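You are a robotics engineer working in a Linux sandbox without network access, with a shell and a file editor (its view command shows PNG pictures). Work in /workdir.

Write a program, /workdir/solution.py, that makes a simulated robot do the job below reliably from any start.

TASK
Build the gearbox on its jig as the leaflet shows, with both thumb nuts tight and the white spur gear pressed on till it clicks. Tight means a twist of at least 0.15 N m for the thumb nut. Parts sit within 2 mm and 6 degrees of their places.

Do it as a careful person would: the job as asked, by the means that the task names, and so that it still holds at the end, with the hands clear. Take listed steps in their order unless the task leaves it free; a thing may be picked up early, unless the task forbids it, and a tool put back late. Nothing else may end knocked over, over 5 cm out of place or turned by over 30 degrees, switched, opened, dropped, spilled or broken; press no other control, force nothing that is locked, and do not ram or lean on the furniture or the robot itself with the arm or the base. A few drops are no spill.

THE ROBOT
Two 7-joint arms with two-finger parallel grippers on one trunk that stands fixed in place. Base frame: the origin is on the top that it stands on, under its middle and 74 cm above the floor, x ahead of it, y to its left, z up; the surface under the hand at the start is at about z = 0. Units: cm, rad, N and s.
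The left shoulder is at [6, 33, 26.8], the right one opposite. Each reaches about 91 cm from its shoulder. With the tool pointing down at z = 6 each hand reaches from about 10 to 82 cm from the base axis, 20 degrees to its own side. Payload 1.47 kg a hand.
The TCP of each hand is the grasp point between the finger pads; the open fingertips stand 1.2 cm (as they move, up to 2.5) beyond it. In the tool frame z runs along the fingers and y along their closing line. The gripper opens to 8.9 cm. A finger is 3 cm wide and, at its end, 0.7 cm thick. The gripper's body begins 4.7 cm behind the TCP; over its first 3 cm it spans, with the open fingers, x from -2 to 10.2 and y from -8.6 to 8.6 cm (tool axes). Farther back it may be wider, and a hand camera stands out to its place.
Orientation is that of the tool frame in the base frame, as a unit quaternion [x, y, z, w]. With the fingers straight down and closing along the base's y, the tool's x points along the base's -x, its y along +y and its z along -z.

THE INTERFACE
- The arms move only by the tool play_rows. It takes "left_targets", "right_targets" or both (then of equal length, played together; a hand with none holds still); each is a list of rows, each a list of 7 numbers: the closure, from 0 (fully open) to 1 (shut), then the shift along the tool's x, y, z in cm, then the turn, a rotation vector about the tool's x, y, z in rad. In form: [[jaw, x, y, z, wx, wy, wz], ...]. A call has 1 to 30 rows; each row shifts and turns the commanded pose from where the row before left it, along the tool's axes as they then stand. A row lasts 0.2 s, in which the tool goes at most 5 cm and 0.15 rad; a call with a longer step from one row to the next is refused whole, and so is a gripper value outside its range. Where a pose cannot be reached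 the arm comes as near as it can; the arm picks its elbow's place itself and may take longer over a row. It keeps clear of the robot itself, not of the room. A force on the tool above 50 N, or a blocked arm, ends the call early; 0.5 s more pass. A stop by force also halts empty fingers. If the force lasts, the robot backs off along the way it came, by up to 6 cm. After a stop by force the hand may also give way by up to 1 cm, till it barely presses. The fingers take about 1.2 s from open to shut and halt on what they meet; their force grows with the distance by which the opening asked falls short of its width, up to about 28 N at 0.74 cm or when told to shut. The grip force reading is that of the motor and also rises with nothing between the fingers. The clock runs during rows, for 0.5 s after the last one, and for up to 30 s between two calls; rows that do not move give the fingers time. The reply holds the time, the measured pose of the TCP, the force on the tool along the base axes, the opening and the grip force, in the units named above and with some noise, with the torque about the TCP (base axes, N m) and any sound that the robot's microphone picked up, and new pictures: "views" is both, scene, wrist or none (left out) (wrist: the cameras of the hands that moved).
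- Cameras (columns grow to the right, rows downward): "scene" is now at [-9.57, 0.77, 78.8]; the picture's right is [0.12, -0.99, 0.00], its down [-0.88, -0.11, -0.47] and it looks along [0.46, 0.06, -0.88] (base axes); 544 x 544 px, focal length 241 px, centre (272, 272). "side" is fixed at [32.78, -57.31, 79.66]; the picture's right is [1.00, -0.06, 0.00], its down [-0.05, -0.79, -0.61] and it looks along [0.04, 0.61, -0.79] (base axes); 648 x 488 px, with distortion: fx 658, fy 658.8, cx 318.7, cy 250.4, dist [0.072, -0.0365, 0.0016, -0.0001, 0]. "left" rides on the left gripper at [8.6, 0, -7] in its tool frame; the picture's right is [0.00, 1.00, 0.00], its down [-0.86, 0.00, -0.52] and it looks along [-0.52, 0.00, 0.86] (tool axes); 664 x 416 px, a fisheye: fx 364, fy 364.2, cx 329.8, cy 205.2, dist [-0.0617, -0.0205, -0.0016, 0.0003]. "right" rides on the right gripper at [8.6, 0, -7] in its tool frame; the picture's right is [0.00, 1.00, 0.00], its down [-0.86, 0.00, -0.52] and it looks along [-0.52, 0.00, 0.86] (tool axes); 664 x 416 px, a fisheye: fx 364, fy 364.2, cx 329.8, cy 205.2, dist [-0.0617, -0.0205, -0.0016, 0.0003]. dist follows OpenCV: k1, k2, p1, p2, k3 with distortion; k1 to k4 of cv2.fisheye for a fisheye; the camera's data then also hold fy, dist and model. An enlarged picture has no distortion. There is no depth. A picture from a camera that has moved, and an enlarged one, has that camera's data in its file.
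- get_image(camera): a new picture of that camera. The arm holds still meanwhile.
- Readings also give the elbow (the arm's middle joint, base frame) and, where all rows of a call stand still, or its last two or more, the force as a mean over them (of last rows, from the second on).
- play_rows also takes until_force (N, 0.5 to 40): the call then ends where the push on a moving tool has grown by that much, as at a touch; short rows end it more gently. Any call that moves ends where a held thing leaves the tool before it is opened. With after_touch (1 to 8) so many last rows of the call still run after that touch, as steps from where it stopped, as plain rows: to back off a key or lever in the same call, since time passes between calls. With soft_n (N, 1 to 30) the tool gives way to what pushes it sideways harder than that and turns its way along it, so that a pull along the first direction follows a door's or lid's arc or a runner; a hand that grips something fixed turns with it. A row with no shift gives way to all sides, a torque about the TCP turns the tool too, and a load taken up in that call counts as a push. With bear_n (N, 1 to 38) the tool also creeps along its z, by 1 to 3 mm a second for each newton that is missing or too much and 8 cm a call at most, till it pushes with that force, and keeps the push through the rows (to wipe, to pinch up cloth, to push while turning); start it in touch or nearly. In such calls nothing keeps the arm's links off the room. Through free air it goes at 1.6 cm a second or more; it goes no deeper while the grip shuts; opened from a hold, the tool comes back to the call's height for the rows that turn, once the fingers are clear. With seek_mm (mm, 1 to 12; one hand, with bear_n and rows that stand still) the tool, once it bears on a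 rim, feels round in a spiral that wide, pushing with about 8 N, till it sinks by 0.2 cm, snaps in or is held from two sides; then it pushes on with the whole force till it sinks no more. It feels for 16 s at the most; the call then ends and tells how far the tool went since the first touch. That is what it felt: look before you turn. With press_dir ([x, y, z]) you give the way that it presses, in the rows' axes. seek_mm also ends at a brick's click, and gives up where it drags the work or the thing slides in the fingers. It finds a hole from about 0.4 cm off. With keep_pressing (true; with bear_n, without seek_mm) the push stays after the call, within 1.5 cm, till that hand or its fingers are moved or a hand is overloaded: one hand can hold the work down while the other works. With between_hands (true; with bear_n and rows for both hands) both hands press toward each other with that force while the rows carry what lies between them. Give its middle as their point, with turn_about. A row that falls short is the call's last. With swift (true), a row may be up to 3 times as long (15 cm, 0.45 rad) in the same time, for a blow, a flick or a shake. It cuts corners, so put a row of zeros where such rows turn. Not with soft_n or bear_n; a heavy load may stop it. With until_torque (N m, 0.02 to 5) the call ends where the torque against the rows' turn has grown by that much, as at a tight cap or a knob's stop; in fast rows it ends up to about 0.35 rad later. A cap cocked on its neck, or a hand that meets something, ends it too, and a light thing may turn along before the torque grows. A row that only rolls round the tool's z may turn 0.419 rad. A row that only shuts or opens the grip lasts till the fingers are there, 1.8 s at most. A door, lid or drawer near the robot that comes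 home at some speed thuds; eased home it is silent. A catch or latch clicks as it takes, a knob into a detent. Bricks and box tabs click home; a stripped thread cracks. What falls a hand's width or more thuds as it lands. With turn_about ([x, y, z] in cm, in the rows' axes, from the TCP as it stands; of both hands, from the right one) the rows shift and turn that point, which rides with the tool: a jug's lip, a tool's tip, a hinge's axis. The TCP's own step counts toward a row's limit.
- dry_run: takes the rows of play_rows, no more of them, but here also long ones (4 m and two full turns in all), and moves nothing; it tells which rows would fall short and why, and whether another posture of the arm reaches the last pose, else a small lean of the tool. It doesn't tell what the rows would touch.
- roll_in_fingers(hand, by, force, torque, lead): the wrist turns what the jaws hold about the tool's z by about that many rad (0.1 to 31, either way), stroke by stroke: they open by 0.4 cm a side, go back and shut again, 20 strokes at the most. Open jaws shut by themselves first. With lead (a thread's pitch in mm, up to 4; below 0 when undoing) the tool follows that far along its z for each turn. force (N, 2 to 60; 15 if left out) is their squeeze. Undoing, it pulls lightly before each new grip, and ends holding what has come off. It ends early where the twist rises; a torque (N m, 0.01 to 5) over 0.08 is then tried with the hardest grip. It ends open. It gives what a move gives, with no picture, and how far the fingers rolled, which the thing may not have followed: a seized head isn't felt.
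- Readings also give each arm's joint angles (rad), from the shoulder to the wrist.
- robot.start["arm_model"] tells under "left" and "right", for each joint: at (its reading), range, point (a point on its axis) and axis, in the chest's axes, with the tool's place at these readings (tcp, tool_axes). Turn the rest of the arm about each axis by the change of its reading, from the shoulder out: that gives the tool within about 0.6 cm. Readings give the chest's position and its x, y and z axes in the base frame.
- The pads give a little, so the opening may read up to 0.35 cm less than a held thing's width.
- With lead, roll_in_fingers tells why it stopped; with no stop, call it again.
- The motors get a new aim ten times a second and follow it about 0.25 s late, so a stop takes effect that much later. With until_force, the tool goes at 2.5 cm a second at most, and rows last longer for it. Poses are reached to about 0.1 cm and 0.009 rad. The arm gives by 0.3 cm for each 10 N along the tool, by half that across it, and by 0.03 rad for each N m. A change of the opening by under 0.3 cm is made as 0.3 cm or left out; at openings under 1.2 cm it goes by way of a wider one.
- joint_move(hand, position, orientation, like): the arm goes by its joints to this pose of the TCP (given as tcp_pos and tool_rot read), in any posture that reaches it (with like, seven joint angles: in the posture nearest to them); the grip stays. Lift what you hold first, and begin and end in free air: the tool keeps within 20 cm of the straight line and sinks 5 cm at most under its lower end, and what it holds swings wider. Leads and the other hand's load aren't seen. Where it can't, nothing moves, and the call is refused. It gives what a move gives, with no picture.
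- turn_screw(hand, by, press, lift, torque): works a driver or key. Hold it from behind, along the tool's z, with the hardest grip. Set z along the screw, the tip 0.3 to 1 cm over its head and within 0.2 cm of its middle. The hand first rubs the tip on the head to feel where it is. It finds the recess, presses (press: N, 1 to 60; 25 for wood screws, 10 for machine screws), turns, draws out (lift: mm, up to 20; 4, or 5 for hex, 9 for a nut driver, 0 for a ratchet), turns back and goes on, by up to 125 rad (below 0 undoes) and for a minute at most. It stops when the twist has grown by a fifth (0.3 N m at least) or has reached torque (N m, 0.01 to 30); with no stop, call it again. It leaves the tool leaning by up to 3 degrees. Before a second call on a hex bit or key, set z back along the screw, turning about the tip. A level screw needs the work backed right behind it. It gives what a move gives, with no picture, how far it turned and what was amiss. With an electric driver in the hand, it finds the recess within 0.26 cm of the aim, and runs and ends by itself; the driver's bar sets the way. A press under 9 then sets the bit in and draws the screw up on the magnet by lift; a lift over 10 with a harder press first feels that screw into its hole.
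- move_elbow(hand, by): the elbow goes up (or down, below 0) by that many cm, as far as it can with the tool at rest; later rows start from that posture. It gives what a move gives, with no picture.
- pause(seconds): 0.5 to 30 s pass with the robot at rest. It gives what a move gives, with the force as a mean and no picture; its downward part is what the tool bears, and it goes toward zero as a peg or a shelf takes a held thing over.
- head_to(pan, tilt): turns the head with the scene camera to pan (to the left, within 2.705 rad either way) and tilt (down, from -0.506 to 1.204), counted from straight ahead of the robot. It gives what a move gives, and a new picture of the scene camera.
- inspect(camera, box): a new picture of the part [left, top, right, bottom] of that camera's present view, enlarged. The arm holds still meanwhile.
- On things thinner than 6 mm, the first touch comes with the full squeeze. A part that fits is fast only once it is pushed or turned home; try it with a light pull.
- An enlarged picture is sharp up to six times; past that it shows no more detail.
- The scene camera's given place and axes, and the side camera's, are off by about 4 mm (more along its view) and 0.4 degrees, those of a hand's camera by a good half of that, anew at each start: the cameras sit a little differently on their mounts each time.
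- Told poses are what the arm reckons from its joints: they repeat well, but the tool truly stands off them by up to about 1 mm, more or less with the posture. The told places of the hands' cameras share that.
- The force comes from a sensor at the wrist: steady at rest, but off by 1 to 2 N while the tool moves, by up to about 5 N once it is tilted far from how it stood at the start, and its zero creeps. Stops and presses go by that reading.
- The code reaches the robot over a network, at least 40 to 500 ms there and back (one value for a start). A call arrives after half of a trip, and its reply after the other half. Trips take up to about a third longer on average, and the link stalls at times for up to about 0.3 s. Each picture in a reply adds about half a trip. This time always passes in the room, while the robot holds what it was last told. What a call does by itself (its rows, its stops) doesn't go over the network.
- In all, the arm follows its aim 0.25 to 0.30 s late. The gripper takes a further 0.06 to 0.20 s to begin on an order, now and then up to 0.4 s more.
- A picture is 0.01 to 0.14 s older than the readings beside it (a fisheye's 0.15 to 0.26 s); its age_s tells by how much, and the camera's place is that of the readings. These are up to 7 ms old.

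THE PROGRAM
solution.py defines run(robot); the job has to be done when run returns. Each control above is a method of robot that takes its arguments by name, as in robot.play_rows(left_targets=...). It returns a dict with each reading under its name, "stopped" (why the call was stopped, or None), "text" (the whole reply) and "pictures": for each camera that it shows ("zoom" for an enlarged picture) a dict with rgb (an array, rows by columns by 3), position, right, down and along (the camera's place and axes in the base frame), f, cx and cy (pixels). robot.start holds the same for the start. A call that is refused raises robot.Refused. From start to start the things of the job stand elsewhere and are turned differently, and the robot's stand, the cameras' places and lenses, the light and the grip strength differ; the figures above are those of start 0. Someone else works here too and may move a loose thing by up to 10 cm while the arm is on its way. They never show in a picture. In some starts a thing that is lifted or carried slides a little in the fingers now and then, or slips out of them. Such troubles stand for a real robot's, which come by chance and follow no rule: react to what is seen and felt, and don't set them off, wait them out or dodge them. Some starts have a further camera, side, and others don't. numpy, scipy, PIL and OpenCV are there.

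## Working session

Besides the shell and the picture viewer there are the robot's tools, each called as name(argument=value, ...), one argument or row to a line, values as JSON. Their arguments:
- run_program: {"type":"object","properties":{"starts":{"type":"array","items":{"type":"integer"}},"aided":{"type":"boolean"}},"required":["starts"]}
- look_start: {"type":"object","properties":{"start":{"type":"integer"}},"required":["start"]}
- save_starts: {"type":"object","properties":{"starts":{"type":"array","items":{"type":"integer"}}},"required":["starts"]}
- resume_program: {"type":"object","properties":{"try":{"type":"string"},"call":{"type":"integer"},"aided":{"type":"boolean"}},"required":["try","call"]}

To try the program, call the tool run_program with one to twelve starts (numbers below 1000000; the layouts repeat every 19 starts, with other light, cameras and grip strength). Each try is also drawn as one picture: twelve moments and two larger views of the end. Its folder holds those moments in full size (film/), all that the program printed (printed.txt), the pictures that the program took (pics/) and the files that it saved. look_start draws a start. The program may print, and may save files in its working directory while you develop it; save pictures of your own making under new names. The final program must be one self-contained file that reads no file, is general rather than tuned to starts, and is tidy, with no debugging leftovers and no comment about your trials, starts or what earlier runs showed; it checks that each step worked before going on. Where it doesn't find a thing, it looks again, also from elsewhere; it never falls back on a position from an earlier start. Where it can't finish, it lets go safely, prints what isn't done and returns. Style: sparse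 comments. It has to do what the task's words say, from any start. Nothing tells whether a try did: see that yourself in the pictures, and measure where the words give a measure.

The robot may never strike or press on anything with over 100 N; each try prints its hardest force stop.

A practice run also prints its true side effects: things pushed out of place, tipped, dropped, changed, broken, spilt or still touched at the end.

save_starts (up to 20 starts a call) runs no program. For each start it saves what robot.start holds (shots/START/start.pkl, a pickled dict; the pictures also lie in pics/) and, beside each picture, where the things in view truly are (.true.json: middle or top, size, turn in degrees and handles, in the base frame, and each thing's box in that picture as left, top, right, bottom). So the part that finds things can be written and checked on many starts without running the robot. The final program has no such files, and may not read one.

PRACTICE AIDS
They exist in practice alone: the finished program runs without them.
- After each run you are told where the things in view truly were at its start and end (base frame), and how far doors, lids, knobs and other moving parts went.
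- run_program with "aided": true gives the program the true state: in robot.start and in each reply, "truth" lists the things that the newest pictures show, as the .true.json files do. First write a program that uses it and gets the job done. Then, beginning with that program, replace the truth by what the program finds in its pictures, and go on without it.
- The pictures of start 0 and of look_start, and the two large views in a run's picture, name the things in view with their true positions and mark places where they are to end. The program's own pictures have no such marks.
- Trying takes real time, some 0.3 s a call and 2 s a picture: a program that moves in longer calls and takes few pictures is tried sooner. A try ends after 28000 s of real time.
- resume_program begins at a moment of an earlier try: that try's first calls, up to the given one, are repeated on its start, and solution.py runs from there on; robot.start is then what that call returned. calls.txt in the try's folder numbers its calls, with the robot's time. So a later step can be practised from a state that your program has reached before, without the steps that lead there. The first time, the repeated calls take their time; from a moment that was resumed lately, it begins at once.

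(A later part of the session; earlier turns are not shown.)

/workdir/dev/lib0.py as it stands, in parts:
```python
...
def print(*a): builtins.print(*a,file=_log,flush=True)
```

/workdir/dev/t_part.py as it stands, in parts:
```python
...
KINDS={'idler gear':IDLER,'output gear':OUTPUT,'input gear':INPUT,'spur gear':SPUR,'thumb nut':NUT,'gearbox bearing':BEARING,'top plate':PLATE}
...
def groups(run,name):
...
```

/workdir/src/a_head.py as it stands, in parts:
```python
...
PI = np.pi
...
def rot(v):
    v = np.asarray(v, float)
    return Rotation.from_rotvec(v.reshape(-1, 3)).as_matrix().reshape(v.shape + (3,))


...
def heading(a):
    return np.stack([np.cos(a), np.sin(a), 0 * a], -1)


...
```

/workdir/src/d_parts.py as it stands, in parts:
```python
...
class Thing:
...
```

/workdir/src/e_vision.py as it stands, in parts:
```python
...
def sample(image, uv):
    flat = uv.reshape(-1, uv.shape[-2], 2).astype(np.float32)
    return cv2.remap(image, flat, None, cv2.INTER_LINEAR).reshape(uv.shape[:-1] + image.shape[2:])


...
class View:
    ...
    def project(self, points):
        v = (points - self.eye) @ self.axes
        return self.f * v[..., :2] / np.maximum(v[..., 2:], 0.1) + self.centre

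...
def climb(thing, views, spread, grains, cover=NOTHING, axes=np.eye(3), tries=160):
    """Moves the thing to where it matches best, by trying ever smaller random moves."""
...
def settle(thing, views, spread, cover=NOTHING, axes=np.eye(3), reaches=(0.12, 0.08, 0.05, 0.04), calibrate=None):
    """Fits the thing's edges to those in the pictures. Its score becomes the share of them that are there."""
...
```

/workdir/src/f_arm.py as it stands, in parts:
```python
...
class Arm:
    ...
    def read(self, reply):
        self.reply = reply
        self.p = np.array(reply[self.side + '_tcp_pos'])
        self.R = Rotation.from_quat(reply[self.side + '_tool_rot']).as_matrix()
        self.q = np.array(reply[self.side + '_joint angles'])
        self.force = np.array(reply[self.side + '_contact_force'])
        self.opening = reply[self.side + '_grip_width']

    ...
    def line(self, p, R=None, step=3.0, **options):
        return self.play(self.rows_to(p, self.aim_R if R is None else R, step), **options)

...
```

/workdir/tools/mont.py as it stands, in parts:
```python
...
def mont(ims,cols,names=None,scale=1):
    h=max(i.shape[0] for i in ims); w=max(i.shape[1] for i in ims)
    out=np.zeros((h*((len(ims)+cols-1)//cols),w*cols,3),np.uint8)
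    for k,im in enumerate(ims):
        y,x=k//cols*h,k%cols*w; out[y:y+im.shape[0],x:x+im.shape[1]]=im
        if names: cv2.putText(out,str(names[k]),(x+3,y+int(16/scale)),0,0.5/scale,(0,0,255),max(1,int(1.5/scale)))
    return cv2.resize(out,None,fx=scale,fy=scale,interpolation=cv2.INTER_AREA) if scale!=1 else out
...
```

View /workdir/view/a.png

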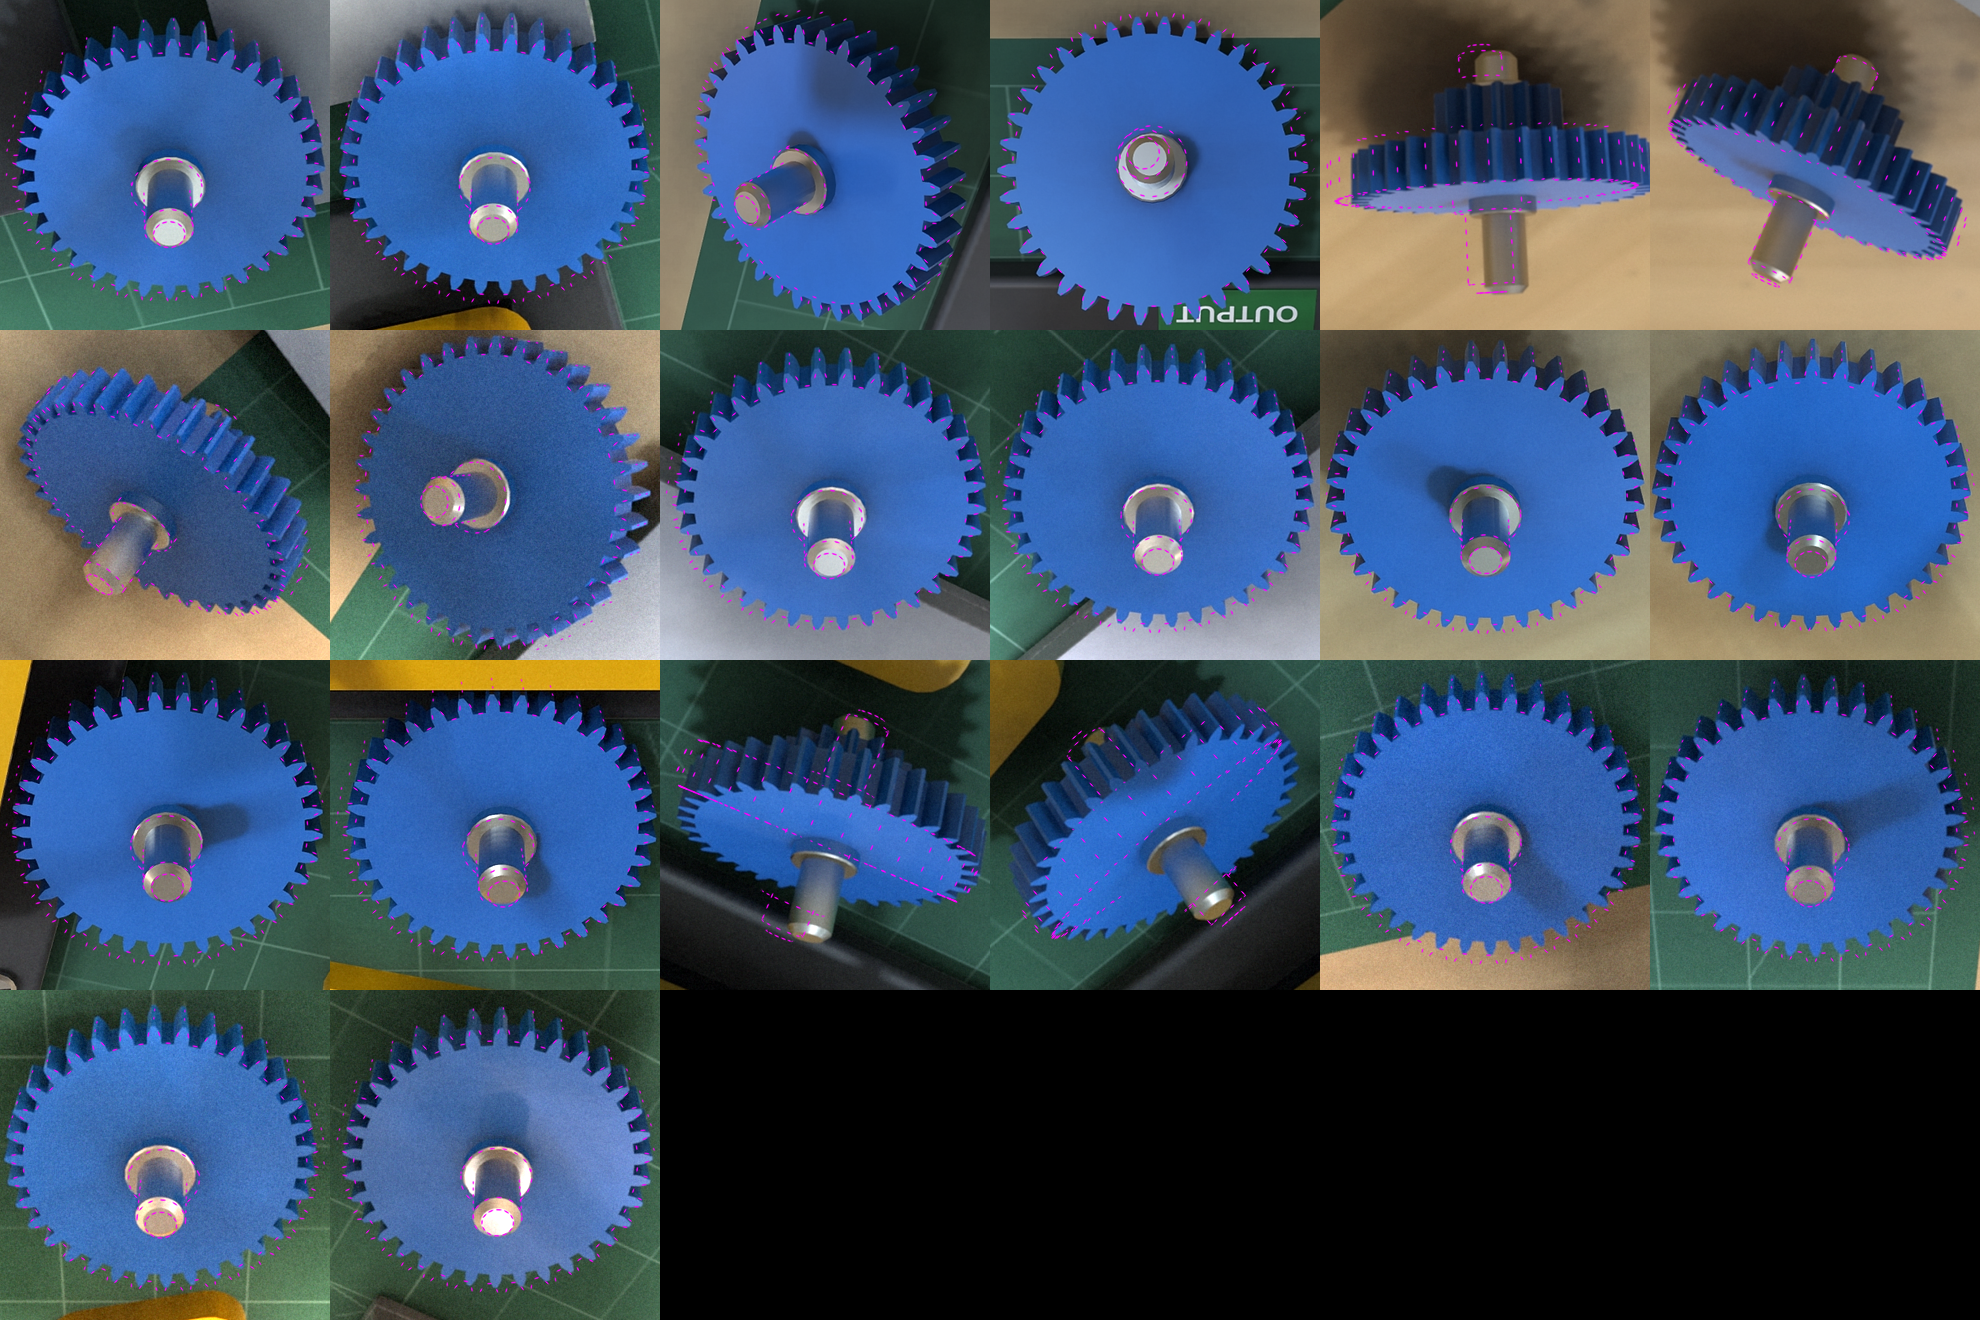

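```bash
cd /workdir; cat > dev/t_dim.py <<'EOF'
import sys; __name__='x'; exec(open('/workdir/dev/t_part.py').read())
def rect(v,t,z,half,size=640):
    s=np.linspace(-half,half,size); P=np.stack([*np.meshgrid(s,s),np.full((size,size),z)],-1)@t.R.T+t.p
    im=sample(v.rgb,v.project(P))[...,::-1]; im=np.clip(im*(220/np.percentile(im,97)),0,255).astype(np.uint8).copy()
    for k in np.arange(-half//0.5*0.5,half,0.5):
        u=int(round((k+half)/2/half*(size-1))); cv2.line(im,(u,size//2-5),(u,size//2+5),(0,0,255),1); cv2.line(im,(size//2-5,u),(size//2+5,u),(0,0,255),1)
    return im
def count(v,t,z,r):
    a=np.linspace(0,2*PI,1024,endpoint=False); P=(r*heading(a)+z*Z)@t.R.T+t.p
    g=sample(v.rgb.astype(np.float32),v.project(P)[None])[0]; F=np.abs(np.fft.rfft(g,axis=0)).sum(1); F[:5]=0; o=np.argsort(-F)[:3]; return o,np.round(F[o]/1e3)
ims=[]
for name,run,z,half,r in [('idler gear','013_start2',2.6,3,2.55),('output gear','013_start2',1.6,3,2.55),('input gear','013_start2',2.7,1.5,1.05),('spur gear','013_start2',0.6,2.7,2.3),('spur gear','013_start3',0.6,2.7,2.3),('input gear','013_start4',2.7,1.5,1.05)]:
    V,o=groups(run,name)[0]; kind=KINDS[name]; P=np.array(o['centre']); print(o)
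    t=Thing(kind,P-kind.middle)
    t=climb(t,V[:1],[.1,.1,0,0,0,0],[.15,.1,.1,.06,.06]); t=settle(t,V[:1],[.2,.2,0,0,0,0])
    print(name,count(V[0],t,z,r),count(V[0],t,z,1.5)); ims.append(rect(V[0],t,z,half))
cv2.imwrite('/workdir/view/a.png',mont(ims,3))
EOF
python3 dev/t_dim.py
```

```text
{'name': 'idler gear', 'centre': [9.8, 13.9, 2.1], 'size': [5.3, 5.4, 4.2], 'yaw': -168.0, 'tilt': 0, 'foot_top_z': [0.0, 4.2]}
idler gear (array([34, 35, 33]), array([41., 25., 21.], dtype=float32)) (array([6, 7, 5]), array([2., 2., 1.], dtype=float32))
{'name': 'output gear', 'centre': [47.1, 16.8, 2.1], 'size': [5.3, 5.4, 4.2], 'yaw': -119.0, 'tilt': 0, 'foot_top_z': [0.0, 4.2]}
output gear (array([35, 34, 36]), array([17., 13.,  8.], dtype=float32)) (array([5, 6, 7]), array([11.,  7.,  6.], dtype=float32))
{'name': 'input gear', 'centre': [23.2, 43.2, 2.6], 'size': [2.4, 2.3, 5.2], 'yaw': 135.0, 'tilt': 0, 'foot_top_z': [0.0, 5.2]}
input gear (array([13, 14, 15]), array([70., 59., 46.], dtype=float32)) (array([ 5,  6, 10]), array([11., 10.,  9.], dtype=float32))
{'name': 'spur gear', 'centre': [24.2, 32.4, 1.3], 'size': [4.7, 4.7, 1.6], 'yaw': 117.0, 'tilt': 12, 'foot_top_z': [-0.2, 2.7]}
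spur gear (array([52, 54, 51]), array([29., 25., 25.], dtype=float32)) (array([ 6,  7, 19]), array([67., 49., 17.], dtype=float32))
{'name': 'spur gear', 'centre': [12.0, -16.5, 2.0], 'size': [4.7, 4.7, 1.6], 'yaw': 85.0, 'tilt': 0, 'foot_top_z': [1.2, 2.8]}
spur gear (array([47, 48, 45]), array([40., 25., 19.], dtype=float32)) (array([ 6,  5, 18]), array([87., 26., 19.], dtype=float32))
{'name': 'input gear', 'centre': [38.3, 5.1, 2.6], 'size': [2.4, 2.3, 5.2], 'yaw': -159.0, 'tilt': 0, 'foot_top_z': [0.0, 5.2]}
input gear (array([14, 13, 27]), array([30., 21.,  9.], dtype=float32)) (array([8, 7, 6]), array([11., 10.,  9.], dtype=float32))
```

View /workdir/view/a.png

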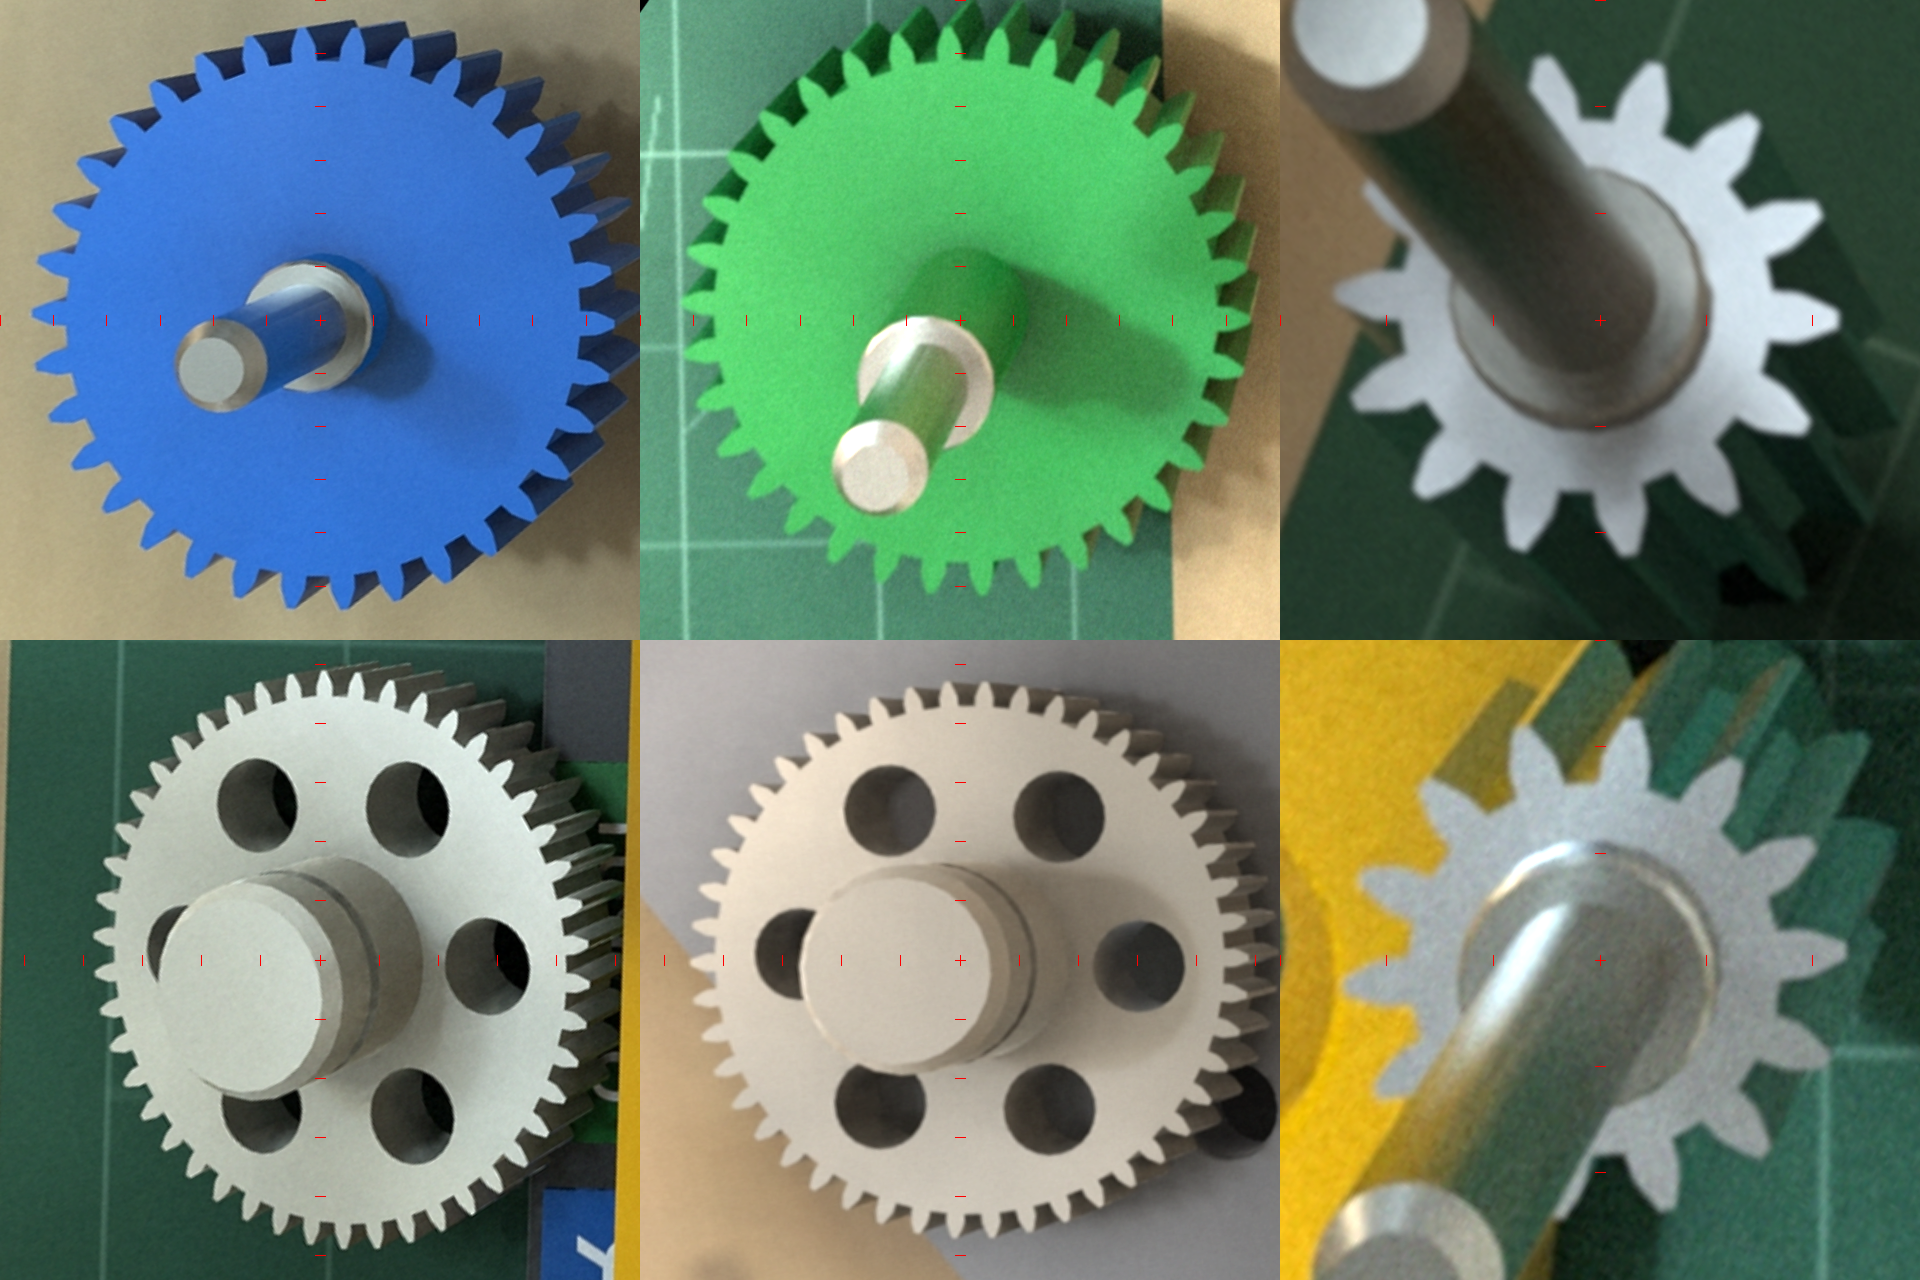

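```bash
cd /workdir; python3 - <<'EOF'
import cv2,numpy as np
im=cv2.imread('view/a.png')[640:,640:1280].astype(np.float32).mean(2)
c=np.array([970-640,959-640]); a=np.linspace(0,2*np.pi,2048,endpoint=False)
for r in(262,266,270):
    g=cv2.remap(im,(c[0]+r*np.cos(a))[None].astype(np.float32),(c[1]+r*np.sin(a))[None].astype(np.float32),1)[0]
    F=np.abs(np.fft.rfft(g)); F[:10]=0; print(np.argsort(-F)[:3],np.sort(-F)[:3].round())
EOF
cat > /tmp/d2.py <<'EOF'
s=open('/workdir/dev/t_dim.py').read().split('ims=[]\n')[0]; exec(s)
ims=[]
for name,run,z,half in [('thumb nut','013_start3',1.2,1.5),('thumb nut','013_start5',1.2,1.5),('gearbox bearing','013_start3',0.7,1.5),('gearbox bearing','013_start5',0.7,1.5)]:
    V,o=groups(run,name)[0]; kind=KINDS[name]; P=np.array(o['centre']); print(o)
    t=Thing(kind,P-kind.middle)
    t=climb(t,V[:1],[.1,.1,0,0,0,0],[.15,.1,.1,.06,.06]); t=settle(t,V[:1],[.2,.2,0,0,0,0])
    ims.append(rect(V[0],t,z,half,480))
V,o=groups('013_start3','top plate')[0]; P=np.array(o['centre']); t=Thing(PLATE,P-PLATE.middle,rot(np.radians(o['yaw']+90)*Z)); t=settle(t,V,[.3,.3,0,0,0,.05],reaches=(.3,.2,.1,.05))
for y in(0,7.6):
    for v in V: ims.append(rect(v,Thing(PLATE,t.p+y*t.R[:,1],t.R),0.9,2.5,480))
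cv2.imwrite('/workdir/view/a.png',mont(ims,4))
EOF
python3 /tmp/d2.py
```

```text
[ 46 138  45] [-64003. -14726. -12552.]
[ 46 138  45] [-61441. -13174. -12917.]
[46 92 45] [-54334. -17442. -12365.]
{'name': 'thumb nut', 'centre': [32.6, 12.4, 0.6], 'size': [2.0, 2.0, 1.2], 'yaw': -8.0, 'tilt': 0, 'foot_top_z': [0.0, 1.2]}
{'name': 'thumb nut', 'centre': [19.2, -0.5, 0.6], 'size': [2.0, 2.0, 1.2], 'yaw': -173.0, 'tilt': 0, 'foot_top_z': [0.0, 1.2]}
{'name': 'gearbox bearing', 'centre': [14.7, 22.4, 1.7], 'size': [2.2, 2.2, 0.7], 'yaw': -72.0, 'tilt': 0, 'foot_top_z': [1.3, 2.0]}
{'name': 'gearbox bearing', 'centre': [25.2, 18.5, 1.7], 'size': [2.2, 2.2, 0.7], 'yaw': -55.0, 'tilt': 0, 'foot_top_z': [1.3, 2.0]}
```

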